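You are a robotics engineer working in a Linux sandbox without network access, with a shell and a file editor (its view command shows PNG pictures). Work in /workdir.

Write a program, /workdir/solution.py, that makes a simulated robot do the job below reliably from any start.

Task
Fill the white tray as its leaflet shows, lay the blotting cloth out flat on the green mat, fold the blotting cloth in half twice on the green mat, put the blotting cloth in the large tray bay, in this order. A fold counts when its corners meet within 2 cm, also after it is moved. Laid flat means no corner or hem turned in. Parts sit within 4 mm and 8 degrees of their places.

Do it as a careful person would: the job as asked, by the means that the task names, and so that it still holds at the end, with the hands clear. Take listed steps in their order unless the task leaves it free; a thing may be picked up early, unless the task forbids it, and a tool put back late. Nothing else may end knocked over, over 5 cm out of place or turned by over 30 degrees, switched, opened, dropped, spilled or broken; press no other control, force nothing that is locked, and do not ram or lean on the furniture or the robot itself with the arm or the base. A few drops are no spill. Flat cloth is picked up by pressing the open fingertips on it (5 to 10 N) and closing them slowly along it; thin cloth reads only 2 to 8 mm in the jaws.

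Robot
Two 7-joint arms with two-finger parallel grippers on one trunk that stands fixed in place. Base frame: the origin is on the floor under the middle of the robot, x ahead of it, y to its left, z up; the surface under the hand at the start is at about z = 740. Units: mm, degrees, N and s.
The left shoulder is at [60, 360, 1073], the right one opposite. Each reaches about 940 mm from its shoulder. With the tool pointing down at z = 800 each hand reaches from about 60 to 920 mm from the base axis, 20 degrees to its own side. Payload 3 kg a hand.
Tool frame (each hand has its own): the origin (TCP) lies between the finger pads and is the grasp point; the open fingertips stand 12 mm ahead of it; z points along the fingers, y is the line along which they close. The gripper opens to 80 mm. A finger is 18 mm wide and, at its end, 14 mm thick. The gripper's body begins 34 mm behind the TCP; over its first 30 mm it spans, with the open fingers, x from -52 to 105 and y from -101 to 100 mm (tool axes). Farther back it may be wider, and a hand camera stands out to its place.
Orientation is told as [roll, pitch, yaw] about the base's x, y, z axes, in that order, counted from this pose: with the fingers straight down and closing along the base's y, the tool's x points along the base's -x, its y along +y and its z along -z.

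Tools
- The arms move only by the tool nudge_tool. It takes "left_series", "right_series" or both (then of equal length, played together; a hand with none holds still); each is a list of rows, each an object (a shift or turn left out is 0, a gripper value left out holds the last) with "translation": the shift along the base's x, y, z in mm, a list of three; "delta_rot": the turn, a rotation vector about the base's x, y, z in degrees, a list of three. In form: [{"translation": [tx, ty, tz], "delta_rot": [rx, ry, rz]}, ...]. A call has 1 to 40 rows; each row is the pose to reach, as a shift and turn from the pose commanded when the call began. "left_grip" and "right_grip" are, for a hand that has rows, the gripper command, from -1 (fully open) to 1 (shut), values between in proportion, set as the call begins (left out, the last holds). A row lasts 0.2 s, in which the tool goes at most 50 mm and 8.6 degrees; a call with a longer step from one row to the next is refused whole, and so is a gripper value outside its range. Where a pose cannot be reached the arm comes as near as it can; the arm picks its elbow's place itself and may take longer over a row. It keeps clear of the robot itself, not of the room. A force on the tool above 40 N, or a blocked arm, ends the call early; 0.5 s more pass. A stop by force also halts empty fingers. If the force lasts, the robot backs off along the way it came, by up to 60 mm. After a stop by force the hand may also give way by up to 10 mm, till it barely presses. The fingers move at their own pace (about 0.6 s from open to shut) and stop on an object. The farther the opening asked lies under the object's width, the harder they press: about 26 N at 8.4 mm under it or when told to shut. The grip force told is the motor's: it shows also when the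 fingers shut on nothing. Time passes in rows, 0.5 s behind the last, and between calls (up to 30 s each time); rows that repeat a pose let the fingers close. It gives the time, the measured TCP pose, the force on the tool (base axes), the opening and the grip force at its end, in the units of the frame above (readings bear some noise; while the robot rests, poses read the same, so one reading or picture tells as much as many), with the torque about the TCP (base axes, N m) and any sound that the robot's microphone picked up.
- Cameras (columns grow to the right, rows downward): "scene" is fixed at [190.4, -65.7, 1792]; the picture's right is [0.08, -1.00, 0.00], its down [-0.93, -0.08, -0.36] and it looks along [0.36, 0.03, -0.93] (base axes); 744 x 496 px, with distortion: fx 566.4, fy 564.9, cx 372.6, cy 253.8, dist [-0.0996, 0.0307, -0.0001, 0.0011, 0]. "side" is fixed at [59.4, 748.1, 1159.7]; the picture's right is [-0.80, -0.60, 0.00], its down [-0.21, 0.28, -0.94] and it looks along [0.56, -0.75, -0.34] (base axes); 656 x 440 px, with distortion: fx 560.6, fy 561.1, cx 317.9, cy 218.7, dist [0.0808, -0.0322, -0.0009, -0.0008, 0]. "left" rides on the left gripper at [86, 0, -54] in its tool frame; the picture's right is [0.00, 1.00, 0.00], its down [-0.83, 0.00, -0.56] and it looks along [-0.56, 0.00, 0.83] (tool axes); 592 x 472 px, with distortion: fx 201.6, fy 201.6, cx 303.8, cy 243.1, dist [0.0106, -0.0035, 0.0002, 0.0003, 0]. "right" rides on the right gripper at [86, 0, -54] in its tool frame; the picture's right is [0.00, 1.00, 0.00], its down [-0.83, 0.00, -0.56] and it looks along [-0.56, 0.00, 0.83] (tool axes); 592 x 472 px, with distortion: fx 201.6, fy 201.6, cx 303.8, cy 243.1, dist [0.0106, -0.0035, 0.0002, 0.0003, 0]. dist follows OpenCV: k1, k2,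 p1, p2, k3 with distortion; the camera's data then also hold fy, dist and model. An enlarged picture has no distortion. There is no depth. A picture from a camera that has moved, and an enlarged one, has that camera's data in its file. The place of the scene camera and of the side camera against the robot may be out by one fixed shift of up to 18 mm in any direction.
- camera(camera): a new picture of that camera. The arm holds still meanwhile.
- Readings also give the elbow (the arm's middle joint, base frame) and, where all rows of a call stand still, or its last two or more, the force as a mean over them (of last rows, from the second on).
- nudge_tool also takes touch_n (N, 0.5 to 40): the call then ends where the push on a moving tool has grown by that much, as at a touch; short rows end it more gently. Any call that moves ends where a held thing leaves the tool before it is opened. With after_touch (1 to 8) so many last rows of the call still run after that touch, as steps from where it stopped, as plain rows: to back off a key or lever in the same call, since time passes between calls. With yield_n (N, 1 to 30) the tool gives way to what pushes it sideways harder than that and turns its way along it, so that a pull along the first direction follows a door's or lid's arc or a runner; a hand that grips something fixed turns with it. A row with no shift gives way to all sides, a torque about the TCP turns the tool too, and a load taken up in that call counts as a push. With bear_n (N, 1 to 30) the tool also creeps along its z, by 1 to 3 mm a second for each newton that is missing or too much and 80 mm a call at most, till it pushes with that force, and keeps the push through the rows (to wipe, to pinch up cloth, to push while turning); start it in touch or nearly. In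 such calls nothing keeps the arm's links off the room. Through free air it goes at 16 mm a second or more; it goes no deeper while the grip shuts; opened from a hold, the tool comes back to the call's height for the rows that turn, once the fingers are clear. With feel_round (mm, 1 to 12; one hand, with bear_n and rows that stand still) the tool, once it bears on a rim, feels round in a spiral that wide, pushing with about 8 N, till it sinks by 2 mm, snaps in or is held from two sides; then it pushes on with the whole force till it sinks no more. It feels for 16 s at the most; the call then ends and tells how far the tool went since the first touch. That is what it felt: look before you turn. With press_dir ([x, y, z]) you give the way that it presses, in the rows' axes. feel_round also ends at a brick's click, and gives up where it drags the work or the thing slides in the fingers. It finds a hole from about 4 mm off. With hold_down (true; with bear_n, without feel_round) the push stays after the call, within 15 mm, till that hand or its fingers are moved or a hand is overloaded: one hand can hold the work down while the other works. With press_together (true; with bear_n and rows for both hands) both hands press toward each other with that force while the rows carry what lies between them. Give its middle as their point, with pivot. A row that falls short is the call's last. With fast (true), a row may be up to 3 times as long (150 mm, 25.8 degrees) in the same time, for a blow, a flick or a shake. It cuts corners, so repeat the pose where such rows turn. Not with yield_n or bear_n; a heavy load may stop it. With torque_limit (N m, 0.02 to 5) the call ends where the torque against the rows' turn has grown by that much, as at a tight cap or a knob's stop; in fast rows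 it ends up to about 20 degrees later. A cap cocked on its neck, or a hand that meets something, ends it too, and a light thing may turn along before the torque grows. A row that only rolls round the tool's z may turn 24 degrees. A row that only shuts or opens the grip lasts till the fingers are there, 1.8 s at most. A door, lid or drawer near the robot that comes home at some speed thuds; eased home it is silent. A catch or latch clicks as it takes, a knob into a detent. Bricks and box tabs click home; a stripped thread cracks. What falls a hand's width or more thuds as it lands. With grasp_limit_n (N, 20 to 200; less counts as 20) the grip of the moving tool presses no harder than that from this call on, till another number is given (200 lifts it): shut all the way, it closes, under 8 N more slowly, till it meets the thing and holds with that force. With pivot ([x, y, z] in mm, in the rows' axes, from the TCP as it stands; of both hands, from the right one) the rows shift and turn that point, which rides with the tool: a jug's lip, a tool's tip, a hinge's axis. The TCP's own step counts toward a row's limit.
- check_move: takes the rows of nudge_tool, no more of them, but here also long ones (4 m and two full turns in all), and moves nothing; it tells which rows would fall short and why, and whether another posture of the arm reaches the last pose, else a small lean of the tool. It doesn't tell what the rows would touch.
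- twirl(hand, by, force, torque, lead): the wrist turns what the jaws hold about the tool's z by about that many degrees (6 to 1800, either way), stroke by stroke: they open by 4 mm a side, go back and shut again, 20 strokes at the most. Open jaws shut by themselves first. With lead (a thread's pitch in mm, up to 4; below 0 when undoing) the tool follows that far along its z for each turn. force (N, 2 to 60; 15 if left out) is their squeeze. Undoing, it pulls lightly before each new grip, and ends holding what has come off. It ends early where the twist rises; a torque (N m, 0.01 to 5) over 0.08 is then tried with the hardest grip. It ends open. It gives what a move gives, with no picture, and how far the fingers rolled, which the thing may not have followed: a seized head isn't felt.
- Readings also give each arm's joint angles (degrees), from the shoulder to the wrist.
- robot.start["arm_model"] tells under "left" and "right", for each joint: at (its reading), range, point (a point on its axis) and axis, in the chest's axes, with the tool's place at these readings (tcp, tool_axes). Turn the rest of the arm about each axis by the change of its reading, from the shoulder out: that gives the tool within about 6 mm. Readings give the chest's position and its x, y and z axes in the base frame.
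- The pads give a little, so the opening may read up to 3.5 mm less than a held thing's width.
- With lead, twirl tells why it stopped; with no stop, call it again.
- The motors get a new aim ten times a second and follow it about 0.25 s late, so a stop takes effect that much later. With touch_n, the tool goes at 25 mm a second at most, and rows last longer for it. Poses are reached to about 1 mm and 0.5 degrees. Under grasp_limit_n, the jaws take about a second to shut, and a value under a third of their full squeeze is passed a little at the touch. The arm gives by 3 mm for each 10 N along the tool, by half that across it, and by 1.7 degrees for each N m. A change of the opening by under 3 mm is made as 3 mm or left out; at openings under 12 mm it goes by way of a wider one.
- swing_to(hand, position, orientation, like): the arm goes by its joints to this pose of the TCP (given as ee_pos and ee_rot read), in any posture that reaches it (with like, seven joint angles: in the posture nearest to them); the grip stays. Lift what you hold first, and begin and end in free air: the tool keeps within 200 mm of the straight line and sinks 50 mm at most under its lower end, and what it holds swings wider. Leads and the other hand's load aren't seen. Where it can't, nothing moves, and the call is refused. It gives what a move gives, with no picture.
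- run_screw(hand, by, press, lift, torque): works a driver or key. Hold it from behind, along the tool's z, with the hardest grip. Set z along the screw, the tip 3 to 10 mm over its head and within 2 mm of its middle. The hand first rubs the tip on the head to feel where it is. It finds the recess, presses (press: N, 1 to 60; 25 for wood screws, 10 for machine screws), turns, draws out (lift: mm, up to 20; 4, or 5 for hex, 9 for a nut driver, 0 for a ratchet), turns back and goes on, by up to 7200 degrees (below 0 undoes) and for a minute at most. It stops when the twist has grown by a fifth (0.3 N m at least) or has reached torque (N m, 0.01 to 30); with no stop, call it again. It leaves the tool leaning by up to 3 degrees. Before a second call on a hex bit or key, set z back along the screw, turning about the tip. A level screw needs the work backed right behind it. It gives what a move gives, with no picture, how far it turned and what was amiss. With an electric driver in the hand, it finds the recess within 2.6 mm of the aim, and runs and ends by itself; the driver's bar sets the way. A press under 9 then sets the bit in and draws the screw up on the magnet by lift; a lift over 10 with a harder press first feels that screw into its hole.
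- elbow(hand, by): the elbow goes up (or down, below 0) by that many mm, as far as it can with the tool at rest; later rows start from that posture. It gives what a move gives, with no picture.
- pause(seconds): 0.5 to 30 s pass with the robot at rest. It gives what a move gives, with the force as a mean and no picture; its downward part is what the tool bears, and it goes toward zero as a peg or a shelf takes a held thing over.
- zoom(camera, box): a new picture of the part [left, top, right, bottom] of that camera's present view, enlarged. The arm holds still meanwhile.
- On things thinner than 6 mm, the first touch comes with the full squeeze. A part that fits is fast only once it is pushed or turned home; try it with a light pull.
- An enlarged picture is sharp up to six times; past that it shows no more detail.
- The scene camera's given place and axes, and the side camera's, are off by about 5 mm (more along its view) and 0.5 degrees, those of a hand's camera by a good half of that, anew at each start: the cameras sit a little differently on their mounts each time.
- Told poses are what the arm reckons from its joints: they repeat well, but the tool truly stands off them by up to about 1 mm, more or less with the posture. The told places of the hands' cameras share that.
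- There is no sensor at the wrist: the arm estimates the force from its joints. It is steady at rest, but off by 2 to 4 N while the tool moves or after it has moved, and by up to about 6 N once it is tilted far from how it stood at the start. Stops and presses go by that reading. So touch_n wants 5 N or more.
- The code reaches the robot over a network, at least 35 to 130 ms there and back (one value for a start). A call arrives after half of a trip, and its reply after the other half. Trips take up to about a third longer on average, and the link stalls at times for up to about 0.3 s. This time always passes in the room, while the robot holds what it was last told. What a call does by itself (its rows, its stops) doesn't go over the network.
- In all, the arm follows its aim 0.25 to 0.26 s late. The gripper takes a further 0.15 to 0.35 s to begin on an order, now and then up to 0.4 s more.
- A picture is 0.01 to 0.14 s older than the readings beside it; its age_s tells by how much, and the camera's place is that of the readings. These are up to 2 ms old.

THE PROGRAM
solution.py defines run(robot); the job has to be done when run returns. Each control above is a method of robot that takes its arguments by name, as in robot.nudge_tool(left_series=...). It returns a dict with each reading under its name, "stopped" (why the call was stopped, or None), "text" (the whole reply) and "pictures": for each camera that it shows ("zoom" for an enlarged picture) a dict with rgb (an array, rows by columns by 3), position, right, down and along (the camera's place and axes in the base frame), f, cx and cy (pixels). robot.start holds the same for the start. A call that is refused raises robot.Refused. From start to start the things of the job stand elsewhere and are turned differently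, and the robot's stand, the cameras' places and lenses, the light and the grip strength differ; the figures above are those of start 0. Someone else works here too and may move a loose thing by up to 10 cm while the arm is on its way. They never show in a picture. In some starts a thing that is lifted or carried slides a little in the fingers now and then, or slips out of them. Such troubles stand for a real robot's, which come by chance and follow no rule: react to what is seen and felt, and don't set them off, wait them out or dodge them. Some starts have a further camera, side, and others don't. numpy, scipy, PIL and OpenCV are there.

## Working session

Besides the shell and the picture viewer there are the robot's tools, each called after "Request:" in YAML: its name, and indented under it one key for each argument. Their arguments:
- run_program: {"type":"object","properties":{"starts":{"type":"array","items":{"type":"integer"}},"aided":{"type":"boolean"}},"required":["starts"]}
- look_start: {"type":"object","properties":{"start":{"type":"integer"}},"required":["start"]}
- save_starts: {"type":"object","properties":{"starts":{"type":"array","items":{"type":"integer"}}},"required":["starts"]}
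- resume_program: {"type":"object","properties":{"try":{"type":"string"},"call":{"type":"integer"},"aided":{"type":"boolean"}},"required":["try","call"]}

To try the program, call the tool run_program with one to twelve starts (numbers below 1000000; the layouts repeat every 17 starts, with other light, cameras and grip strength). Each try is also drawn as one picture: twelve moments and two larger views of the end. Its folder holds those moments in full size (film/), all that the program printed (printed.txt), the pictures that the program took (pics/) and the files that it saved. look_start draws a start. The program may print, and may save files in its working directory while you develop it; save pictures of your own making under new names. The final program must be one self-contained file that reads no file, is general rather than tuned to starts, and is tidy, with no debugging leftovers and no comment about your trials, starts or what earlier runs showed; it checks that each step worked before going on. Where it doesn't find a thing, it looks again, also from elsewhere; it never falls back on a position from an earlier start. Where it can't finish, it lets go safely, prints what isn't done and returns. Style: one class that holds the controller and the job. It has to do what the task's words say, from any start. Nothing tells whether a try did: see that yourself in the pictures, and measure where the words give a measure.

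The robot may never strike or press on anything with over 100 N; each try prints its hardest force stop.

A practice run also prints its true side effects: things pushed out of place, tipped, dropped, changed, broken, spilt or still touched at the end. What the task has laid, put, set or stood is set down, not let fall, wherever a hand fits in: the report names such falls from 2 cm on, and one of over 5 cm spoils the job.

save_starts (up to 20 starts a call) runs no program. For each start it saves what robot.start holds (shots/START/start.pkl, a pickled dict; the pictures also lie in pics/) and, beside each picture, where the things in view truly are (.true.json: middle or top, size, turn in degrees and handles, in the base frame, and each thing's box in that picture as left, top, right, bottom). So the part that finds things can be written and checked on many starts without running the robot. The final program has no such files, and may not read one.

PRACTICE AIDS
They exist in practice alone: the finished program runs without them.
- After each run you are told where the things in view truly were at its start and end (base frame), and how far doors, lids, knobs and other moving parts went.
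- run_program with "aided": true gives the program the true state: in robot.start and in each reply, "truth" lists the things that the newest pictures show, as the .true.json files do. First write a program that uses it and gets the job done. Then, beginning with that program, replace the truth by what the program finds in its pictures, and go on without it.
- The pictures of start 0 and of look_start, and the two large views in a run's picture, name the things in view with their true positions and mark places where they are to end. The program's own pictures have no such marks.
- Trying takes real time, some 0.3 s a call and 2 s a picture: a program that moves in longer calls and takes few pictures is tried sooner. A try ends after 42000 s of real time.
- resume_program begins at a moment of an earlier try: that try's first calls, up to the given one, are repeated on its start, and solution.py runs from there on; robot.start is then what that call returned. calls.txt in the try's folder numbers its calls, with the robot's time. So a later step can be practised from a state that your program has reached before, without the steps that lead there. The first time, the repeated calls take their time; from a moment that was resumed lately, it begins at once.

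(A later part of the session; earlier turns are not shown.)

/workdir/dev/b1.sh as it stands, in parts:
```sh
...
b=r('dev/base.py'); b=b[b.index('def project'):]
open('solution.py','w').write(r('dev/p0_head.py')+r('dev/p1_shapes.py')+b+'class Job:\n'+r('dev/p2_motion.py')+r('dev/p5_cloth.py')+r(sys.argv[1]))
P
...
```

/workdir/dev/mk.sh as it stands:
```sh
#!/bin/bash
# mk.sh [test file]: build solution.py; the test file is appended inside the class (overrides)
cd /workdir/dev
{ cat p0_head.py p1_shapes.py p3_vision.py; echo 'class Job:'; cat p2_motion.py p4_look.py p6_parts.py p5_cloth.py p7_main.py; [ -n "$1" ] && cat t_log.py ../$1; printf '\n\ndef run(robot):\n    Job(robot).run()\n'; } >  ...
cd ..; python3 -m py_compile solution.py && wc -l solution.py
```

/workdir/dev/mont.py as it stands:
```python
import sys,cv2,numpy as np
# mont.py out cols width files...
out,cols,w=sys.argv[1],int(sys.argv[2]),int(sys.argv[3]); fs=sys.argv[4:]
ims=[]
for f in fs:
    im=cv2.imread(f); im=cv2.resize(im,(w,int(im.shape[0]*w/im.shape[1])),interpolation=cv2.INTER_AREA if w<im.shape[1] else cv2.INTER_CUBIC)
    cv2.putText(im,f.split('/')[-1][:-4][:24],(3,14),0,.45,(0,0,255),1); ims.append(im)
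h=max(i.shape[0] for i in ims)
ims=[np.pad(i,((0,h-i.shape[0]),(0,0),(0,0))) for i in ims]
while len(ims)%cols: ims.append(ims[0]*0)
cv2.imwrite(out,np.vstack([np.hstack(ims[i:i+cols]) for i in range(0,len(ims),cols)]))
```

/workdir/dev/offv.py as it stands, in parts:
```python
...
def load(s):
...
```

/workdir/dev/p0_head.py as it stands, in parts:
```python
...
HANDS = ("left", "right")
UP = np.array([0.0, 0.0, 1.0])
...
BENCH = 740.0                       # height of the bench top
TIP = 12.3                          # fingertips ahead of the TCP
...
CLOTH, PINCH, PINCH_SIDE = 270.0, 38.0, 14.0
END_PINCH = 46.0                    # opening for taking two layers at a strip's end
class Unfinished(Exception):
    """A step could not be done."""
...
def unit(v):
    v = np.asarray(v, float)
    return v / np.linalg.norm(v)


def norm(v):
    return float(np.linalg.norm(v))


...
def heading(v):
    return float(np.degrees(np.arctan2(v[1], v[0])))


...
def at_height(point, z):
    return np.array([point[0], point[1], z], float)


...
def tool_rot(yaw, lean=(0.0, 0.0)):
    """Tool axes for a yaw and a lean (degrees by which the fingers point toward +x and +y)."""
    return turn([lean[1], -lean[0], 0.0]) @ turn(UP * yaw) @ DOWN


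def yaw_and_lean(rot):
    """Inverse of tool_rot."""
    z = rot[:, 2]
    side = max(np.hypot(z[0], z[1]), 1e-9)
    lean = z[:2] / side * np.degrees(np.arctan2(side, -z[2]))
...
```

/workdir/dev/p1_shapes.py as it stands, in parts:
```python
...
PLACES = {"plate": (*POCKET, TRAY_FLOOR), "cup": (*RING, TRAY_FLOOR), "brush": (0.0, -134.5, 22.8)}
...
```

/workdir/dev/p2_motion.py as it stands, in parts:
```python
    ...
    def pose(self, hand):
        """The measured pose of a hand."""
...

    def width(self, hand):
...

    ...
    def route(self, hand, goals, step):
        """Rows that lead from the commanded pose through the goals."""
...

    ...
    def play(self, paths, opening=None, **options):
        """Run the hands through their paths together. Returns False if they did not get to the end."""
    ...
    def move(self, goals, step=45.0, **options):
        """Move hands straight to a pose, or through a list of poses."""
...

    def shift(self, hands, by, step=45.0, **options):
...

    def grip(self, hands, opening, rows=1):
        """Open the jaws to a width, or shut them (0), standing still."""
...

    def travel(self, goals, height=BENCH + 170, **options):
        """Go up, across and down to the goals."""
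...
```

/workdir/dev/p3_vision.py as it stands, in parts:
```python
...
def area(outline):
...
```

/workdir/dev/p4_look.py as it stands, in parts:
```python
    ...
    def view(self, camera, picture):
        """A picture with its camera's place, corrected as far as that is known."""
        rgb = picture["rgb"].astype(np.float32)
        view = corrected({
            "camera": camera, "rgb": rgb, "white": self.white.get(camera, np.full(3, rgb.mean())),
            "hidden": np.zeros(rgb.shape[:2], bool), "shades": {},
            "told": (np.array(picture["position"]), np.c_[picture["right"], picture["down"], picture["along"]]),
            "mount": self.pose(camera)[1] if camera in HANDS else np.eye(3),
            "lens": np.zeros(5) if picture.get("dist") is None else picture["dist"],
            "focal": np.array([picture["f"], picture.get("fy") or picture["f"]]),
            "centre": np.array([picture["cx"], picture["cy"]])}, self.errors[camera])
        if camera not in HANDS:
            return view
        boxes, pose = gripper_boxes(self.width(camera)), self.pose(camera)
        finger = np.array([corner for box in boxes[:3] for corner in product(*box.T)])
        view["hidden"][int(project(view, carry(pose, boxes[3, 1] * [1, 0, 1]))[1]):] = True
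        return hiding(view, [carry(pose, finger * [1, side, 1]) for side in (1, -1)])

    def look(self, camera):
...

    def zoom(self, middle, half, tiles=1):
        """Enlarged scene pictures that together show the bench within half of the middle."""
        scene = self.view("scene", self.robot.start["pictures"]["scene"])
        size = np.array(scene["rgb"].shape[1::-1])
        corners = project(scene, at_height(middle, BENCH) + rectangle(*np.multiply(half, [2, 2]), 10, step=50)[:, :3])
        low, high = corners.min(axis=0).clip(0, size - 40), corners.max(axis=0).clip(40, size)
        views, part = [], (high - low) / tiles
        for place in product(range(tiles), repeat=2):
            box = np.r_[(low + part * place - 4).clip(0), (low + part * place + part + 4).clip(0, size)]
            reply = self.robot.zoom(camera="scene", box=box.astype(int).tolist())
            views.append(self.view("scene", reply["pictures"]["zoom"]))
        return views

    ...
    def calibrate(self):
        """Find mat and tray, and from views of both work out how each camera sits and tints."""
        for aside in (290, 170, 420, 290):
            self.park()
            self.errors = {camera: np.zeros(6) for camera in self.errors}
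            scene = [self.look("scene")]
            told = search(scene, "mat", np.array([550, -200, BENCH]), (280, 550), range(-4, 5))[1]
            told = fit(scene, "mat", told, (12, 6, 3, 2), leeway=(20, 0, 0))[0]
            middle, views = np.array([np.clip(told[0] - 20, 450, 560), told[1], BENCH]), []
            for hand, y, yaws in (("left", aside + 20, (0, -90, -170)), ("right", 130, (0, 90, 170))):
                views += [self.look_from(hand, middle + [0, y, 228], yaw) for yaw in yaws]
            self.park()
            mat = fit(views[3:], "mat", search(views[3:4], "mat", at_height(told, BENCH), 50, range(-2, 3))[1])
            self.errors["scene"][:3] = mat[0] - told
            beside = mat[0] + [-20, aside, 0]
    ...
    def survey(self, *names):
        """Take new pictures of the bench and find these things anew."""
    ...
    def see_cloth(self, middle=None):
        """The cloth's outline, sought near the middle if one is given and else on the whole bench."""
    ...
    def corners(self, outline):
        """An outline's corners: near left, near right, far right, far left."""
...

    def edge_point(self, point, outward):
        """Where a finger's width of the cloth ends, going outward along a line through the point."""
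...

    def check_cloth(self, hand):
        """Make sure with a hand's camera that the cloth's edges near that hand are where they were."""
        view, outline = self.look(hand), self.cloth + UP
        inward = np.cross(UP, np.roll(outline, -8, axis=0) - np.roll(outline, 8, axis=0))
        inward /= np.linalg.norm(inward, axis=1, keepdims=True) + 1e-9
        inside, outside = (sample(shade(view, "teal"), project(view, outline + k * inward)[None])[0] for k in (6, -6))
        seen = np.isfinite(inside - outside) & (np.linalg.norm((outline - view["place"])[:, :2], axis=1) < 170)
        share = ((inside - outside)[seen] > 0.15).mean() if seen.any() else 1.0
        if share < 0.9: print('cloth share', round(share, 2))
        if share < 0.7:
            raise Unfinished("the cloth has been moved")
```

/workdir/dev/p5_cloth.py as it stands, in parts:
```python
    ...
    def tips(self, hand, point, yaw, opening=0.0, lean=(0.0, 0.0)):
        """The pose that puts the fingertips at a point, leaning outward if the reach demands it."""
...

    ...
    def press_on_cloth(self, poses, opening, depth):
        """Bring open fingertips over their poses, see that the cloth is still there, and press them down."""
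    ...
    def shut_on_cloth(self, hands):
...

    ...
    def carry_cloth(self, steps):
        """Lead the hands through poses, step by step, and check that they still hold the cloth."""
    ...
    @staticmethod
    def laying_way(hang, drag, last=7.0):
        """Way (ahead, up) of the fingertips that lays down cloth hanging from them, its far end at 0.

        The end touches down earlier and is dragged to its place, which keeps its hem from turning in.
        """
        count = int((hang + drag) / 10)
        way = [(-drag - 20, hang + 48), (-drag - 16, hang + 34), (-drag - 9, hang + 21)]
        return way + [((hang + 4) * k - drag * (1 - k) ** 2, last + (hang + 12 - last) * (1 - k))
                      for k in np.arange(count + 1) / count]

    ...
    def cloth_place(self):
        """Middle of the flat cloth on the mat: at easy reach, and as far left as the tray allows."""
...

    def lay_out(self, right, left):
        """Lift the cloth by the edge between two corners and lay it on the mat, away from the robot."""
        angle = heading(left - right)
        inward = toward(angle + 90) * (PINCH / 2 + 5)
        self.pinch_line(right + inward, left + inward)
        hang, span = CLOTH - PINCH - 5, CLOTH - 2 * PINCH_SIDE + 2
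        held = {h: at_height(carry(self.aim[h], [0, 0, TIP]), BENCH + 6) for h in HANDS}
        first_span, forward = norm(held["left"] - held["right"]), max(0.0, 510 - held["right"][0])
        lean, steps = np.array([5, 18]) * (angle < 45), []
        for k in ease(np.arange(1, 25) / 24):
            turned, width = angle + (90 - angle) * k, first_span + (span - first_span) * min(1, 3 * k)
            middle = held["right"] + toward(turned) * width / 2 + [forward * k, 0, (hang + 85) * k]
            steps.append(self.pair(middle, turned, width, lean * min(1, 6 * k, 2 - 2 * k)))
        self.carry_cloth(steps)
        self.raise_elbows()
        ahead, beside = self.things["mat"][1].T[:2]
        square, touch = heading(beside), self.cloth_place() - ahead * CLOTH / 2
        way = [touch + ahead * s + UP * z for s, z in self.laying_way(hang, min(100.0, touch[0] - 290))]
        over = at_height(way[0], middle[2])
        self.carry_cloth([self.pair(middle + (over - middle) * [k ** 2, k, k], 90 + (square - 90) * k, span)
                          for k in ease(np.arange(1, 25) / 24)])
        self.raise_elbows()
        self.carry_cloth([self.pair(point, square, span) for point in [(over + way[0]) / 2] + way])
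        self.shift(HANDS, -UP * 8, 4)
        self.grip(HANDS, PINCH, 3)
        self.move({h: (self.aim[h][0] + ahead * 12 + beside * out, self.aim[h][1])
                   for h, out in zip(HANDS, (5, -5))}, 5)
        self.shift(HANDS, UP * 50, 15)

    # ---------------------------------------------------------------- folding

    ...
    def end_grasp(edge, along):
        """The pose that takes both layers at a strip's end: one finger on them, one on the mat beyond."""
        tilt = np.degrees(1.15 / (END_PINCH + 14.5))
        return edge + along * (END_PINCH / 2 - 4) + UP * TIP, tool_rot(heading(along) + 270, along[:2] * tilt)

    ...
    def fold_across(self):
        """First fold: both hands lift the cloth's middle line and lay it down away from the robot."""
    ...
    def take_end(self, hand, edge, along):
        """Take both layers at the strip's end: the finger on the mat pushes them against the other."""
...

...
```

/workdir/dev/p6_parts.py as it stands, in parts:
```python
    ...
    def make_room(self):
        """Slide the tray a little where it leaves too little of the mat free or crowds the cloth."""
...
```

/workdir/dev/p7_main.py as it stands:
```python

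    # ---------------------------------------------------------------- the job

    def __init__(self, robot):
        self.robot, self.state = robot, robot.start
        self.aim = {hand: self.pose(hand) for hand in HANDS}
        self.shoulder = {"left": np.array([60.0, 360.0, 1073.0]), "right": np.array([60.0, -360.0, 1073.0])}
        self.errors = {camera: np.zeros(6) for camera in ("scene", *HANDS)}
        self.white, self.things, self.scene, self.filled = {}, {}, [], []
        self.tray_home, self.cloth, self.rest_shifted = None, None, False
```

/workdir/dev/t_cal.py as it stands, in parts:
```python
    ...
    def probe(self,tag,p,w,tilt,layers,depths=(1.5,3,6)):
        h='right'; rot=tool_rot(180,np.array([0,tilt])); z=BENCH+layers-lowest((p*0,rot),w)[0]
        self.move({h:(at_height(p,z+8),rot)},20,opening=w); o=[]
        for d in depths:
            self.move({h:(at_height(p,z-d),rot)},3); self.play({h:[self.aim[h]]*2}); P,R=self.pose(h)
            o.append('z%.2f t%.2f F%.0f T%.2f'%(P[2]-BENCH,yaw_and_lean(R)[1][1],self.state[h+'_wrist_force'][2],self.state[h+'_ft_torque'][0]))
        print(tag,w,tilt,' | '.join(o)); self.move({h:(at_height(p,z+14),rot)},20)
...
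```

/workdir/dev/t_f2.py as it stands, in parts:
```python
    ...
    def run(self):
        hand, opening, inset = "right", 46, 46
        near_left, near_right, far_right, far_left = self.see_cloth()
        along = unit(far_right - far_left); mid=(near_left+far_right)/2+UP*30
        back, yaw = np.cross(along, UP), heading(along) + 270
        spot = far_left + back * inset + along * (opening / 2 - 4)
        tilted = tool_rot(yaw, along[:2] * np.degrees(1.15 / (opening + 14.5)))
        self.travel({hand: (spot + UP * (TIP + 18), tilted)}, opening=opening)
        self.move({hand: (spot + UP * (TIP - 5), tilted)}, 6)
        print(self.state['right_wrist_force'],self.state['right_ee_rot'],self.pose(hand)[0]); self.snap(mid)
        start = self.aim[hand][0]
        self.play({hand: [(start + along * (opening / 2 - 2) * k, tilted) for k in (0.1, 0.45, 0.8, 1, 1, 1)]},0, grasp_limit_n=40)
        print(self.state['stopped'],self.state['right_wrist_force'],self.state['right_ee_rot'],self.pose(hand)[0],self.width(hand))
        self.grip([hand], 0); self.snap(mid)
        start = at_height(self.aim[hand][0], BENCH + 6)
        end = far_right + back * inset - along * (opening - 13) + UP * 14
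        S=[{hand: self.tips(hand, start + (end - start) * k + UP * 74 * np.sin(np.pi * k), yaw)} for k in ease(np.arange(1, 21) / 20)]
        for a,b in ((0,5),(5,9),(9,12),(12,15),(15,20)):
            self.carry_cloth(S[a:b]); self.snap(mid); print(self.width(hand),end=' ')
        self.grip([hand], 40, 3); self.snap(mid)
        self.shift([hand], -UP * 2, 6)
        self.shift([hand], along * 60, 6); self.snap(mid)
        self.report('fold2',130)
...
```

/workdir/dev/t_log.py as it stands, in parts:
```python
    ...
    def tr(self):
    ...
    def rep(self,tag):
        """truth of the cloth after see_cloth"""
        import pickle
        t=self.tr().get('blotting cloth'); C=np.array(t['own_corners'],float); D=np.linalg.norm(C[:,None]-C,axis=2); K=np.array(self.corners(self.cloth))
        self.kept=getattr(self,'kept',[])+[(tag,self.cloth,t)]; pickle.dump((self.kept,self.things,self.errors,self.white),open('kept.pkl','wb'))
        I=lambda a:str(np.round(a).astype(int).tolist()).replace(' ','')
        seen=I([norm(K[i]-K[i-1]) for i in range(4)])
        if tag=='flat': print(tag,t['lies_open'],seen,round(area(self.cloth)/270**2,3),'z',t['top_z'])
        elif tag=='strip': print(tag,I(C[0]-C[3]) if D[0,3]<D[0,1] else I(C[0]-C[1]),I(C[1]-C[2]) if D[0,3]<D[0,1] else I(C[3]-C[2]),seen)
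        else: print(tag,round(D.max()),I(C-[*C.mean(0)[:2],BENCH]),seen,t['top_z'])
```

```bash
cd /workdir && python3 - <<'E'
s=open('dev/p4_look.py').read()
s=s.replace('''        scene = self.view("scene", self.robot.start["pictures"]["scene"])
''','''        scene = self.view("scene", self.overview)
''')
s=s.replace('''            scene = [self.look("scene")]
''','''            self.overview = self.robot.camera(camera="scene")["pictures"]["scene"]
            scene = [self.view("scene", self.overview)]
''')
a=s.index('        seen = np.isfinite(inside - outside)')
s=s[:a]+'''        seen = np.isfinite(inside - outside) & (np.linalg.norm((outline - view["place"])[:, :2], axis=1) < 100)
        share = ((inside - outside)[seen] > 0.15).mean() if seen.any() else 1.0
        if share < 0.75: print('cloth share', round(share, 2))
        if share < 0.5:
            raise Unfinished("the cloth has been moved")
'''
open('dev/p4_look.py','w').write(s)
s=open('dev/p5_cloth.py').read()
a=s.index('        self.shift(HANDS, -UP * 8, 4)'); b=s.index('    # ---------------------------------------------------------------- folding')
s=s[:a]+'''        self.shift(HANDS, -ahead * 6 - UP * 12, 4)
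        for opening in (14, 28, 42):
            self.shift(HANDS, -ahead * 7, 3.5, opening=opening)
        self.move({h: (self.aim[h][0] + ahead * 48 + beside * out, self.aim[h][1])
                   for h, out in zip(HANDS, (4, -4))}, 6)
        self.shift(HANDS, UP * 50, 15)

'''+s[b:]
s=s.replace("self.laying_way(hang, min(100.0, touch[0] - 290))","self.laying_way(hang, min(100.0, touch[0] - 290), 11)")
s=s.replace("def laying_way(hang, drag, last=7.0):","def laying_way(hang, drag, last):")
open('dev/p5_cloth.py','w').write(s)
s=open('dev/p7_main.py').read()
s=s.replace("self.tray_home, self.cloth, self.rest_shifted = None, None, False","self.overview, self.tray_home, self.cloth, self.rest_shifted = None, None, None, False")
open('dev/p7_main.py','w').write(s)
s=open('dev/t_log.py').read()
s=s.replace("pickle.dump((self.kept,self.things,self.errors,self.white),open('kept.pkl','wb'))","pickle.dump((self.kept,self.things,self.errors,self.white),open('kept.pkl','wb')); pickle.dump({k:getattr(self,k) for k in ('things','errors','white','overview','tray_home','filled')},open('job.pkl','wb'))")
open('dev/t_log.py','w').write(s)
E
cat > dev/t_f4.py <<'E'
    def unroll(self,hand,pin,along,yaw,tilt=4.0):
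        rot=tool_rot(yaw,along[:2]*tilt); y=rot[:,1]*np.sign(rot[:,1]@along)
        at=lambda w,z=0:(pin+UP*z+y*w/2-TIP*rot[:,2],rot)
        self.move({hand:at(0,50)},20,opening=0)
        self.move({hand:[at(0,16),at(0)]},8)
        for w in (16,32,48,64,80): self.move({hand:at(w)},4,opening=w)
        self.shift([hand],UP*50,12)
    def fold_over(self):
        V=self.V; hand='right'
        nl,nr,fr,fl=self.corners(self.cloth); k=V['k']; left,right=nl+(fl-nl)*k,nr+(fr-nr)*k; along=unit(right-left); yaw=heading(along)+270
        left,right=self.edge_point(left,-along),self.edge_point(right,along)
        self.take_end(hand,left,along); print('w',self.width(hand))
        start=left+along*(END_PINCH-6)+UP*4; held=END_PINCH-4; L=norm(right-left)
        end=right-along*(held+V['back'])+UP*V['low']; d=norm((end-start)[:2]); h=V['arc']
        way=[(0,4),(3,14),(h*.4,h*.62),(h*.8,h*.92),(h*1.3,h),(d-h*1.1,h),(d-h*.55,h*.8),(d-8,V['low']+10),(d,V['low'])]
        go=lambda way:self.carry_cloth([{hand:p} for p in self.route(hand,[self.tips(hand,at_height(start+along*s,BENCH+z),yaw) for s,z in way],10)])
        go(way[:5]); self.look(hand); go(way[5:])
        self.shift([hand],-UP*(V['low']-1),4)
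        for w in (16,32,48): self.shift([hand],along*8,4,opening=w)
        self.shift([hand],UP*50,12); self.look(hand)
        self.see_cloth((left+right)/2); self.rep('loose')
        self.travel({hand:self.tips(hand,right-along*80+UP*70,yaw)})
        self.unroll(hand,right-along*92+UP*0.5,along,yaw); self.look(hand)
        return (left+right)/2
    def run(self):
        import traceback
        self.V=dict(arc=45,low=8,back=2,k=.45)
        try:
            self.calibrate(); self.survey('tray','leaflet','rest',*PLACES); self.see_cloth(); self.make_room(); self.survey('tray')
            K=self.corners(self.see_cloth()); self.lay_out(K[1],K[2]); self.see_cloth(self.cloth_place()); self.rep('flat')
            K=self.corners(self.cloth); self.lay_out(K[2],K[3]); self.see_cloth(self.cloth_place()); self.rep('flat')
            self.fold_across(); self.see_cloth(self.cloth_place()); self.rep('strip')
            self.see_cloth(self.fold_over()); self.rep('packet')
        except Exception as e:
            print(traceback.format_exc()[-400:] if not isinstance(e,Unfinished) else e)
E
bash dev/mk.sh dev/t_f4.py
```

```text
1334 solution.py
```

Request:
run_program:
  starts: [0,2,4,11]
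  aided: true

```text
start 0: the program ran to its end; ended at 266 s after 133 calls; force stops 0; side effects: none; picture: runs/044_start0/film.png
truly, at the start (base frame, mm): build-up tray middle [523.0, 42.0, 752.0], turned 110.0 degrees; welled mixing plate middle [729.0, 245.0, 747.0], turned 1.0 degrees; rinsing cup middle [709.0, 353.0, 765.0], turned -118.0 degrees; build-up brush middle [740.0, 14.0, 763.0], turned -89.0 degrees; blotting cloth middle [522.0, 296.0, 742.0], its own corners [[376.0, 333.0, 741.0], [398.0, 206.0, 741.0], [655.0, 198.0, 741.0], [606.0, 227.0, 752.0]], 59% lying open; green mat top [555.0, -255.0, 740.0], turned -90.0 degrees; large tray bay top [472.0, 24.0, 744.0], turned 110.0 degrees; premolar section middle [800.0, -103.0, 762.0], turned -90.0 degrees; premolar die middle [800.0, -144.0, 760.0], turned -90.0 degrees; wooden brush rest middle [739.0, 27.0, 752.0], turned -89.0 degrees; incisor section middle [801.0, -186.0, 763.0], turned -90.0 degrees; molar die middle [800.0, -228.0, 760.0], turned -90.0 degrees; double molar section middle [845.0, -102.0, 762.0], turned -90.0 degrees; canine die middle [845.0, -144.0, 760.0], turned -90.0 degrees; single molar section middle [845.0, -186.0, 762.0], turned -90.0 degrees
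truly, at the end (base frame, mm): build-up tray middle [522.0, 30.0, 752.0], turned 110.0 degrees; welled mixing plate middle [729.0, 245.0, 747.0], turned 1.0 degrees; rinsing cup middle [709.0, 353.0, 765.0], turned -118.0 degrees; build-up brush middle [740.0, 14.0, 763.0], turned -89.0 degrees; blotting cloth middle [495.0, -363.0, 744.0], its own corners [[433.0, -428.0, 741.0], [431.0, -427.0, 741.0], [446.0, -422.0, 760.0], [429.0, -426.0, 741.0]], 26% lying open; green mat top [555.0, -255.0, 740.0], turned -90.0 degrees; large tray bay top [471.0, 12.0, 744.0], turned 110.0 degrees
flat 0.98 [270,260,270,280] 1.008 z 748.0
flat 0.93 [267,263,273,263] 0.95 z 756.0
strip [2,-1,1] [-3,-8,9] [132,276,137,276]
w 2.7
loose 56 [[-4,-12,1],[-6,-10,1],[16,30,32],[-6,-10,2]] [140,138,137,132] 779.0
packet 26 [[-2,-2,1],[-4,-1,1],[11,4,20],[-6,0,1]] [137,136,139,130] 762.0

start 2: the program ran to its end; ended at 270 s after 131 calls; force stops 0; side effects: none; picture: runs/044_start2/film.png
truly, at the start (base frame, mm): build-up tray middle [582.0, -47.0, 752.0], turned 15.0 degrees; welled mixing plate middle [757.0, 234.0, 747.0], turned -91.0 degrees; rinsing cup middle [817.0, 324.0, 765.0], turned -179.0 degrees; build-up brush middle [823.0, 192.0, 744.0], turned -97.0 degrees; blotting cloth middle [572.0, 246.0, 742.0], its own corners [[426.0, 283.0, 741.0], [448.0, 156.0, 741.0], [705.0, 148.0, 741.0], [656.0, 177.0, 752.0]], 59% lying open; green mat top [605.0, -305.0, 740.0], turned -90.0 degrees; large tray bay top [568.0, 5.0, 744.0], turned 15.0 degrees; incisor section middle [851.0, -236.0, 763.0], turned -90.0 degrees; premolar die middle [850.0, -194.0, 760.0], turned -90.0 degrees; molar die middle [850.0, -278.0, 760.0], turned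 -90.0 degrees; premolar section middle [850.0, -153.0, 762.0], turned -90.0 degrees; single molar section middle [895.0, -236.0, 762.0], turned -90.0 degrees; canine die middle [895.0, -194.0, 760.0], turned -90.0 degrees; canine section middle [895.0, -278.0, 763.0], turned -90.0 degrees; double molar section middle [895.0, -152.0, 762.0], turned -90.0 degrees; die rack middle [895.0, -215.0, 753.0], turned -90.0 degrees
truly, at the end (base frame, mm): build-up tray middle [584.0, -31.0, 752.0], turned 1.0 degrees; welled mixing plate middle [757.0, 234.0, 747.0], turned -91.0 degrees; rinsing cup middle [817.0, 324.0, 765.0], turned -179.0 degrees; build-up brush middle [823.0, 192.0, 744.0], turned -97.0 degrees; blotting cloth middle [546.0, -422.0, 743.0], its own corners [[482.0, -487.0, 741.0], [482.0, -490.0, 741.0], [490.0, -482.0, 752.0], [481.0, -486.0, 742.0]], 26% lying open; green mat top [605.0, -305.0, 740.0], turned -90.0 degrees; large tray bay top [584.0, 23.0, 744.0], turned 1.0 degrees
flat 0.98 [264,261,270,276] 1.006 z 751.0
cloth share 0.67
flat 1.0 [263,263,270,277] 1.013 z 751.0
strip [-1,4,0] [-13,-7,4] [135,271,136,279]
w 5.1
loose 21 [[-2,-2,2],[-2,-4,1],[7,8,15],[-2,-2,2]] [142,139,135,139] 757.0
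packet 16 [[-2,-1,1],[-2,-4,1],[6,4,12],[-3,0,2]] [141,137,135,139] 756.0

start 4: the program ran to its end; ended at 246 s after 123 calls; force stops 1, the hardest at 41 N; side effects: none; picture: runs/044_start4/film.png
truly, at the start (base frame, mm): build-up tray middle [592.0, 47.0, 752.0], turned -88.0 degrees; welled mixing plate middle [740.0, 251.0, 747.0], turned -92.0 degrees; rinsing cup middle [810.0, 332.0, 765.0], turned -3.0 degrees; build-up brush middle [838.0, 33.0, 763.0], turned -80.0 degrees; blotting cloth middle [566.0, 302.0, 742.0], its own corners [[417.0, 328.0, 741.0], [449.0, 201.0, 741.0], [706.0, 215.0, 741.0], [655.0, 240.0, 752.0]], 59% lying open; green mat top [605.0, -255.0, 740.0], turned -90.0 degrees; large tray bay top [646.0, 49.0, 744.0], turned -88.0 degrees; incisor section middle [851.0, -186.0, 763.0], turned -90.0 degrees; molar die middle [850.0, -228.0, 760.0], turned -90.0 degrees; premolar die middle [850.0, -144.0, 760.0], turned -90.0 degrees; premolar section middle [850.0, -103.0, 762.0], turned -90.0 degrees; single molar section middle [895.0, -186.0, 762.0], turned -90.0 degrees; canine section middle [895.0, -228.0, 763.0], turned -90.0 degrees; canine die middle [895.0, -144.0, 760.0], turned -90.0 degrees; die rack middle [895.0, -165.0, 753.0], turned -90.0 degrees; double molar section middle [895.0, -102.0, 762.0], turned -90.0 degrees
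truly, at the end (base frame, mm): build-up tray middle [592.0, 47.0, 752.0], turned -88.0 degrees; welled mixing plate middle [740.0, 251.0, 747.0], turned -92.0 degrees; rinsing cup middle [810.0, 332.0, 765.0], turned -3.0 degrees; build-up brush middle [838.0, 33.0, 763.0], turned -80.0 degrees; blotting cloth middle [542.0, -296.0, 743.0], its own corners [[478.0, -360.0, 742.0], [478.0, -366.0, 741.0], [483.0, -351.0, 756.0], [485.0, -367.0, 744.0]], 27% lying open; green mat top [605.0, -255.0, 740.0], turned -90.0 degrees; large tray bay top [646.0, 49.0, 744.0], turned -88.0 degrees
flat 0.98 [271,263,271,282] 1.016 z 745.0
flat 0.95 [273,265,273,274] 0.987 z 758.0
strip [-1,6,1] [-1,-5,1] [134,281,135,279]
w 2.7
loose 32 [[-4,-3,2],[-5,-8,1],[3,19,17],[5,-8,10]] [141,138,136,133] 764.0
packet 22 [[-3,1,2],[-3,-5,1],[2,10,16],[4,-6,4]] [141,139,140,138] 758.0

start 11: the program ran to its end; ended at 265 s after 133 calls; force stops 0; side effects: none; picture: runs/044_start11/film.png
truly, at the start (base frame, mm): build-up tray middle [600.0, 23.0, 752.0], turned -5.0 degrees; welled mixing plate middle [748.0, 247.0, 747.0], turned -93.0 degrees; rinsing cup middle [821.0, 361.0, 765.0], turned -118.0 degrees; build-up brush middle [785.0, 105.0, 744.0], turned 120.0 degrees; blotting cloth middle [572.0, 296.0, 742.0], its own corners [[426.0, 334.0, 741.0], [448.0, 206.0, 741.0], [705.0, 199.0, 741.0], [656.0, 227.0, 752.0]], 59% lying open; green mat top [605.0, -255.0, 740.0], turned -90.0 degrees; large tray bay top [605.0, 77.0, 744.0], turned -5.0 degrees; wooden brush rest middle [782.0, 29.0, 752.0], turned -73.0 degrees; premolar section middle [850.0, -102.0, 762.0], turned -90.0 degrees; premolar die middle [850.0, -144.0, 760.0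], turned -90.0 degrees; incisor section middle [851.0, -186.0, 763.0], turned -90.0 degrees; molar die middle [850.0, -228.0, 760.0], turned -90.0 degrees; double molar section middle [895.0, -102.0, 762.0], turned -90.0 degrees; canine die middle [895.0, -144.0, 760.0], turned -90.0 degrees; single molar section middle [895.0, -186.0, 762.0], turned -90.0 degrees; die rack middle [895.0, -165.0, 753.0], turned -90.0 degrees
truly, at the end (base frame, mm): build-up tray middle [598.0, 24.0, 752.0], turned -1.0 degrees; welled mixing plate middle [748.0, 247.0, 747.0], turned -93.0 degrees; rinsing cup middle [821.0, 361.0, 765.0], turned -118.0 degrees; build-up brush middle [785.0, 105.0, 744.0], turned 120.0 degrees; blotting cloth middle [533.0, -360.0, 744.0], its own corners [[480.0, -452.0, 742.0], [479.0, -454.0, 741.0], [436.0, -295.0, 742.0], [483.0, -430.0, 763.0]], 34% lying open; green mat top [605.0, -255.0, 740.0], turned -90.0 degrees; large tray bay top [598.0, 78.0, 744.0], turned -1.0 degrees
flat 0.99 [266,263,272,277] 1.004 z 749.0
flat 0.97 [269,264,272,267] 0.985 z 757.0
strip [1,4,1] [-3,-4,4] [132,276,137,279]
w 10.2
loose 172 [[11,-59,2],[9,-60,1],[-28,108,1],[9,10,4]] [151,208,137,139] 776.0
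packet 165 [[10,-44,2],[10,-46,1],[-34,113,2],[14,-22,23]] [151,208,137,137] 763.0
```

```bash
cd /workdir
for s in 0 11; do ls runs/044_start$s/pics | grep png | tail -18 | tr '\n' ' '; echo; done; cat > dev/tail.py <<'E'
# tail.py out cols width run kind idx... : montage of the idx-th (from end, negative) pictures
import sys,glob,subprocess
out,cols,w=sys.argv[1:4]; files=[]
for spec in sys.argv[4:]:
    run,kind,idx=spec.split(':'); L=sorted(glob.glob(f'/workdir/runs/{run}/pics/*_{kind}.png')); files+=[L[int(i)] for i in idx.split(',')]
subprocess.run(['python3','/workdir/dev/mont.py',out,cols,w]+files)
E
python3 dev/tail.py /tmp/m.png 4 400 044_start0:right:-4,-3,-2,-1 044_start11:right:-4,-3,-2,-1 044_start0:zoom:-4,-3,-2,-1
```

```text
083_zoom.png 084_scene.png 088_right.png 089_left.png 110_zoom.png 111_scene.png 114_right.png 115_left.png 125_zoom.png 126_scene.png 128_right.png 135_right.png 142_right.png 145_zoom.png 146_scene.png 157_right.png 159_zoom.png 160_scene.png 
085_zoom.png 086_scene.png 090_right.png 091_left.png 111_zoom.png 112_scene.png 115_right.png 116_left.png 126_zoom.png 127_scene.png 129_right.png 136_right.png 143_right.png 146_zoom.png 147_scene.png 158_right.png 160_zoom.png 161_scene.png 
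```

View /tmp/m.png

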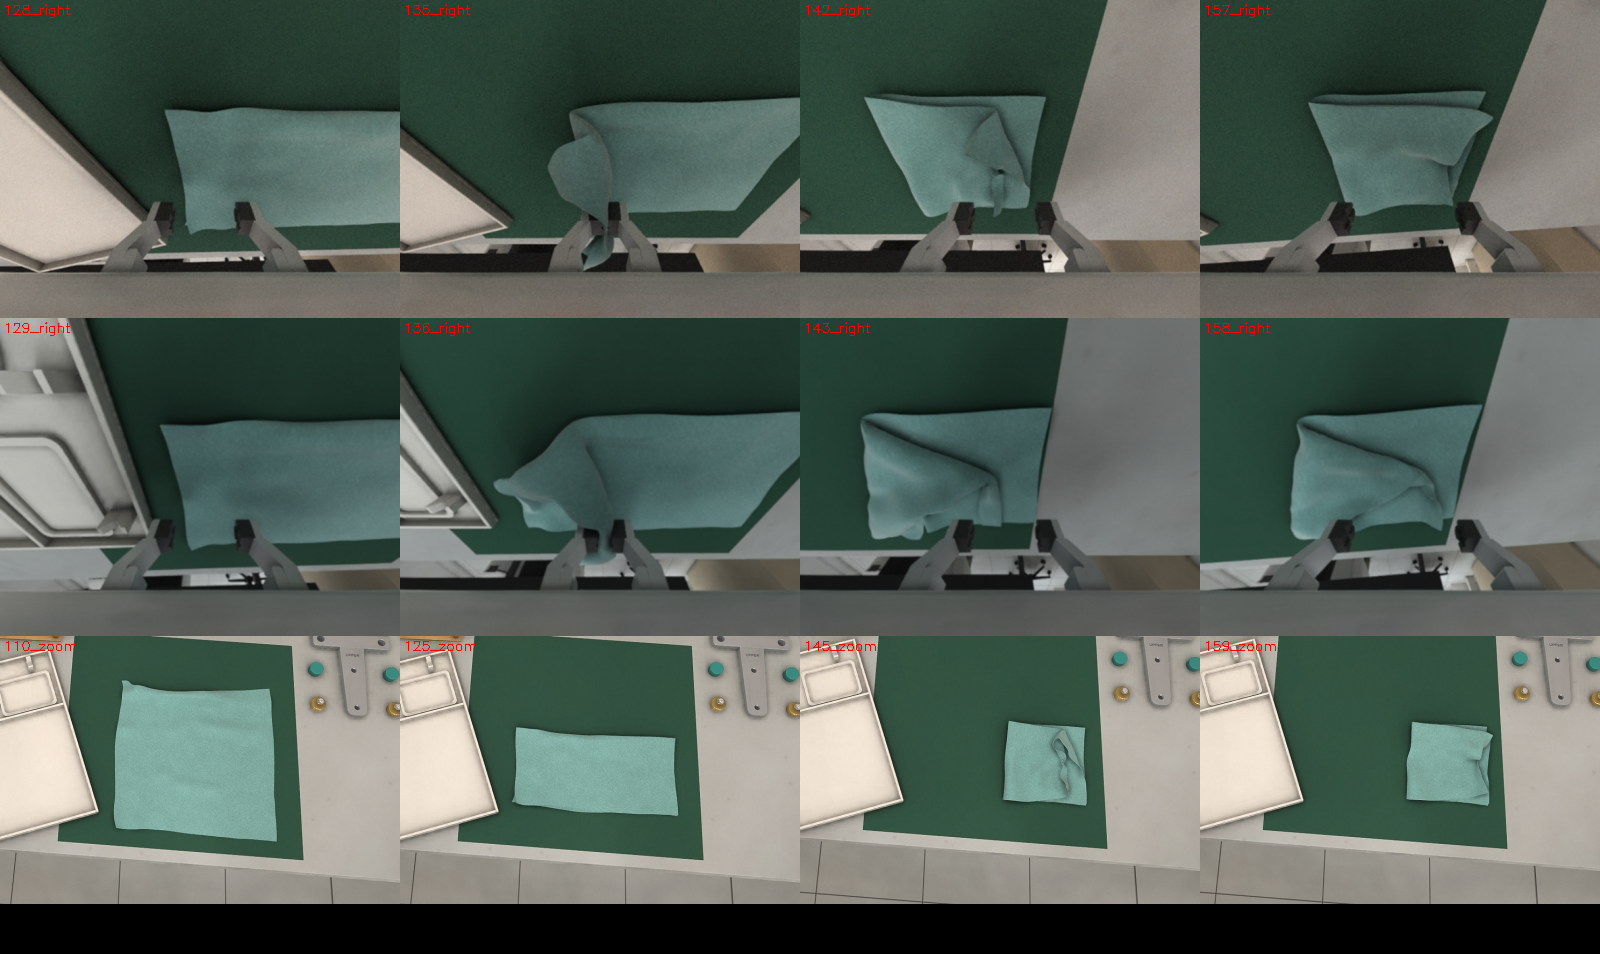

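```bash
cd /workdir && python3 - <<'E'
import cv2,glob,numpy as np
rows=[]
for s in (0,2,4):
    Z=sorted(glob.glob(f'runs/044_start{s}/pics/*_zoom.png')); R=sorted(glob.glob(f'runs/044_start{s}/pics/*_right.png')); L=sorted(glob.glob(f'runs/044_start{s}/pics/*_left.png'))
    f=lambda p,b:cv2.resize(cv2.imread(p)[b[1]:b[3],b[0]:b[2]],(500,330),interpolation=cv2.INTER_CUBIC)
    rows.append(np.hstack([f(L[-2],(100,130,500,400)),f(R[-2],(70,120,420,350)),f(R[-1],(130,110,480,340))]))
im=np.vstack(rows); cv2.imwrite('/tmp/m.png',np.clip(im*1.5,0,255).astype('u1'))
E
```

```text
(no output)
```

View /tmp/m.png

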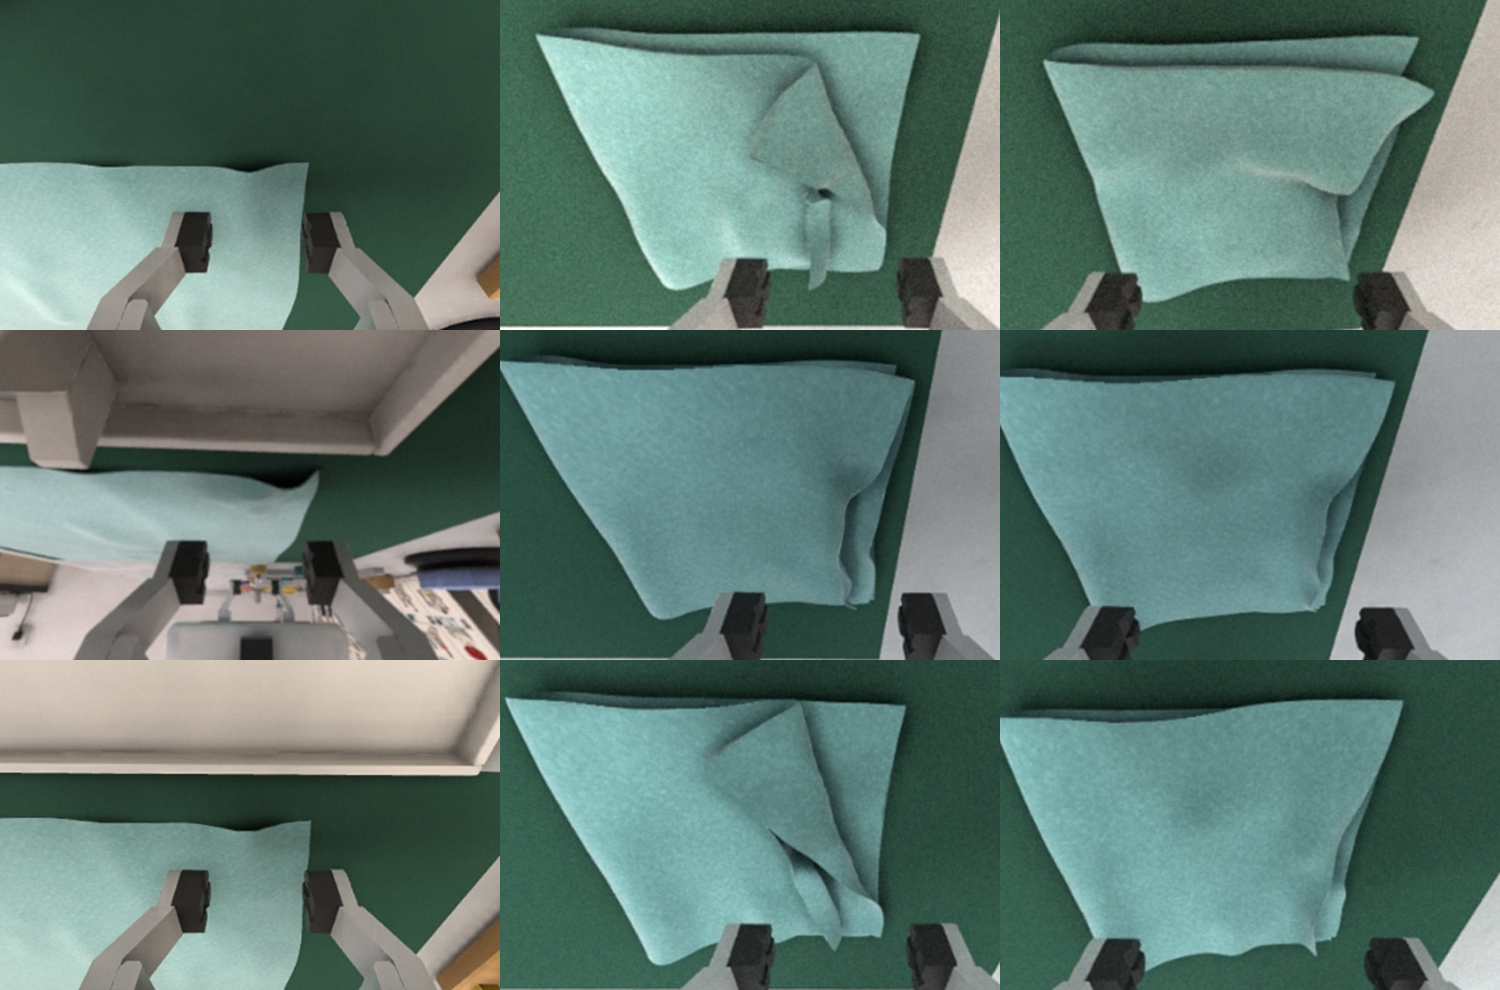

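```bash
cd /workdir
cat > dev/emb.py <<'E'
import sys,pickle,base64,zlib
S=[]
for run in sys.argv[1:]:
    d=pickle.load(open(f'/workdir/runs/{run}/job.pkl','rb')); d['key']=list(d.pop('overview')['position']); S.append(d)
open('/workdir/dev/t_emb.py','w').write(f'''    def restore(self):
        import pickle,base64,zlib
        S=pickle.loads(zlib.decompress(base64.b64decode({base64.b64encode(zlib.compress(pickle.dumps(S)))!r})))
        self.overview=self.robot.camera(camera='scene')['pictures']['scene']
        self.__dict__.update(min(S,key=lambda d:norm(np.subtract(d['key'],self.overview['position']))))
''')
E
sed -i 's/cat t_log.py/cat t_log.py t_emb.py/' dev/mk.sh
python3 dev/emb.py 044_start0 044_start2 044_start4 044_start11
for s in 0 2 4 11; do echo $s $(grep -n zoom runs/044_start$s/calls.txt | tail -3 | cut -d: -f2 | cut -d' ' -f1); tail -4 runs/044_start$s/calls.txt | tr '\n' ';'; done
python3 - <<'E'
s=open('/workdir/dev/t_f4.py').read()
s=s[:s.index('    def run(self)')]
s+='''    def run(self):
        self.restore(); self.see_cloth(self.cloth_place()); hand='right'
        K=self.corners(self.cloth); c=K[1]; out=unit(K[1]-K[3])
        for name,d,z in (('diag',out,3.0),('diag',out,-2.0)):
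            yaw=heading(d)+90
            self.travel({hand:self.tips(hand,c-d*60+UP*40,yaw)},opening=0)
            self.move({hand:[self.tips(hand,c-d*s+UP*h,yaw) for s,h in ((60,9),(40,6),(14,5),(14,z),(14,50))]},5)
            self.see_cloth(c-out*90); self.rep('packet')
'''
open('/workdir/dev/t_r1.py','w').write(s)
E
bash dev/mk.sh dev/t_r1.py
```

```text
0 101 119 132
130 260.3 s camera;131 265.5 s nudge_tool;132 265.5 s zoom;133 265.7 s camera;2 99 117 130
128 264.7 s camera;129 269.4 s nudge_tool;130 269.4 s zoom;131 269.6 s camera;4 91 109 122
120 241.1 s camera;121 245.4 s nudge_tool;122 245.5 s zoom;123 245.6 s camera;11 101 119 132
130 260.2 s camera;131 264.4 s nudge_tool;132 264.4 s zoom;133 264.6 s camera;1336 solution.py
```

```bash
cd /workdir && sed -i 's/tool_rot(heading(along) + 270, along\[:2\] \* tilt)/tool_rot(heading(along) + 90, along[:2] * tilt)/' dev/p5_cloth.py && cat > dev/t_r1.py <<'E'
    def unroll(self,hand,pin,along,yaw,tilt=4.0):
        rot=tool_rot(yaw,along[:2]*tilt); y=rot[:,1]*np.sign(rot[:,1]@along)
        at=lambda w,z=0:(pin+UP*z+y*w/2-TIP*rot[:,2],rot)
        self.move({hand:at(0,50)},20,opening=0)
        self.move({hand:[at(0,16),at(0)]},8)
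        for w in (16,32,48,64,80): self.move({hand:at(w)},4,opening=w)
        self.shift([hand],UP*50,12)
    def ft(self,hand):
        return np.r_[self.state[hand+'_wrist_force'],self.state[hand+'_ft_torque']]
    def take_end(self, hand, edge, along):
        point,rot=self.end_grasp(edge, along)
        self.press_on_cloth({hand:(point,rot)}, END_PINCH, -4); self.grip([hand],END_PINCH,3); f0=self.ft(hand)
        self.move({hand:(point-UP*5,rot)},5); self.grip([hand],END_PINCH,3); f=self.ft(hand)-f0
        print('F',f.round(2).tolist(),'lever',round(1000*np.cross(along,UP)@f[3:]/f[2]),yaw_and_lean(self.pose(hand)[1])[1].round(1))
        point, rot = self.aim[hand]
        self.play({hand: [(point + along * (END_PINCH / 2 - 2) * k, rot) for k in (0.1, 0.45, 0.8, 1, 1, 1)]}, 0, grasp_limit_n=40)
        self.shut_on_cloth([hand])
    def fold_over(self):
        V=self.V; hand='right'
        nl,nr,fr,fl=self.corners(self.cloth); k=V['k']; left,right=nl+(fl-nl)*k,nr+(fr-nr)*k; along=unit(right-left); yaw=heading(along)+90
        left,right=self.edge_point(left,-along),self.edge_point(right,along)
        self.take_end(hand,left,along); print('w',self.width(hand))
        start=left+along*(END_PINCH-6)+UP*4; held=END_PINCH-4; L=norm(right-left)
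        end=right-along*(held+V['back'])+UP*V['low']; d=norm((end-start)[:2]); h=V['arc']
        way=[(0,4),(3,14),(h*.4,h*.62),(h*.8,h*.92),(h*1.3,h),(d-h*1.1,h),(d-h*.55,h*.8),(d-8,V['low']+10),(d,V['low'])]
        go=lambda way:self.carry_cloth([{hand:p} for p in self.route(hand,[self.tips(hand,at_height(start+along*s,BENCH+z),yaw) for s,z in way],10)])
        go(way[:3]); self.look(hand); go(way[3:5]); self.look(hand); go(way[5:])
        for w in (24,48): self.shift([hand],along*12,6,opening=w)
        self.shift([hand],UP*50,12); self.look(hand); t=self.tr()['blotting cloth']; print(np.round(t['own_corners']-nr).astype(int).tolist())
        self.unroll(hand,nr+(fr-nr)*V['k2']-along*92+UP*0.5,along,yaw); self.look(hand)
        return (left+right)/2
    def run(self):
        self.V=dict(arc=45,low=8,back=2,k=.62,k2=.35)
        self.restore(); self.see_cloth(self.cloth_place()); hand='right'
        if area(self.cloth)>28000: self.see_cloth(self.fold_over()); self.rep('packet')
        K=self.corners(self.cloth); c=K[1]; out=unit(K[1]-K[3])
        for d,z in ((out,-2.0),):
            yaw=heading(d)+90
            self.travel({hand:self.tips(hand,c-d*60+UP*40,yaw)},opening=0)
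            self.move({hand:[self.tips(hand,c-d*s+UP*h,yaw) for s,h in ((60,9),(40,6),(16,5),(16,z),(16,50))]},5)
            self.see_cloth(c-out*90); self.rep('packet')
E
bash dev/mk.sh dev/t_r1.py
```

```text
1345 solution.py
```

Request:
resume_program:
  try: "044_start0"
  call: 100
  aided: true

```text
start 0: the program ran to its end; ended at 269 s after 39 calls; force stops 0; side effects: none; picture: runs/045_start0/film.png
truly, at the start (base frame, mm): build-up tray middle [523.0, 42.0, 752.0], turned 110.0 degrees; welled mixing plate middle [729.0, 245.0, 747.0], turned 1.0 degrees; rinsing cup middle [709.0, 353.0, 765.0], turned -118.0 degrees; build-up brush middle [740.0, 14.0, 763.0], turned -89.0 degrees; blotting cloth middle [522.0, 296.0, 742.0], its own corners [[376.0, 333.0, 741.0], [398.0, 206.0, 741.0], [655.0, 198.0, 741.0], [606.0, 227.0, 752.0]], 59% lying open; green mat top [555.0, -255.0, 740.0], turned -90.0 degrees; large tray bay top [472.0, 24.0, 744.0], turned 110.0 degrees; premolar section middle [800.0, -103.0, 762.0], turned -90.0 degrees; premolar die middle [800.0, -144.0, 760.0], turned -90.0 degrees; wooden brush rest middle [739.0, 27.0, 752.0], turned -89.0 degrees; incisor section middle [801.0, -186.0, 763.0], turned -90.0 degrees; molar die middle [800.0, -228.0, 760.0], turned -90.0 degrees; double molar section middle [845.0, -102.0, 762.0], turned -90.0 degrees; canine die middle [845.0, -144.0, 760.0], turned -90.0 degrees; single molar section middle [845.0, -186.0, 762.0], turned -90.0 degrees
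truly, at the end (base frame, mm): build-up tray middle [522.0, 30.0, 752.0], turned 110.0 degrees; welled mixing plate middle [729.0, 245.0, 747.0], turned 1.0 degrees; rinsing cup middle [709.0, 353.0, 765.0], turned -118.0 degrees; build-up brush middle [740.0, 14.0, 763.0], turned -89.0 degrees; blotting cloth middle [491.0, -346.0, 743.0], its own corners [[425.0, -421.0, 741.0], [424.0, -420.0, 741.0], [434.0, -398.0, 747.0], [430.0, -401.0, 743.0]], 29% lying open; green mat top [555.0, -255.0, 740.0], turned -90.0 degrees; large tray bay top [471.0, 12.0, 744.0], turned 110.0 degrees
F [-3.3, -0.7, 13.1, -0.28, 0.02, 0.05] lever 21 [ 0.2 -1.2]
w 3.8
[[-6, -5, 1], [-8, -4, 1], [3, 17, 8], [0, 14, 3]]
packet 25 [[-3,-11,1],[-4,-10,1],[6,12,7],[2,9,3]] [139,141,136,146] 757.0
packet 25 [[-3,-11,1],[-4,-10,1],[6,12,7],[2,9,3]] [139,141,136,146] 757.0
```

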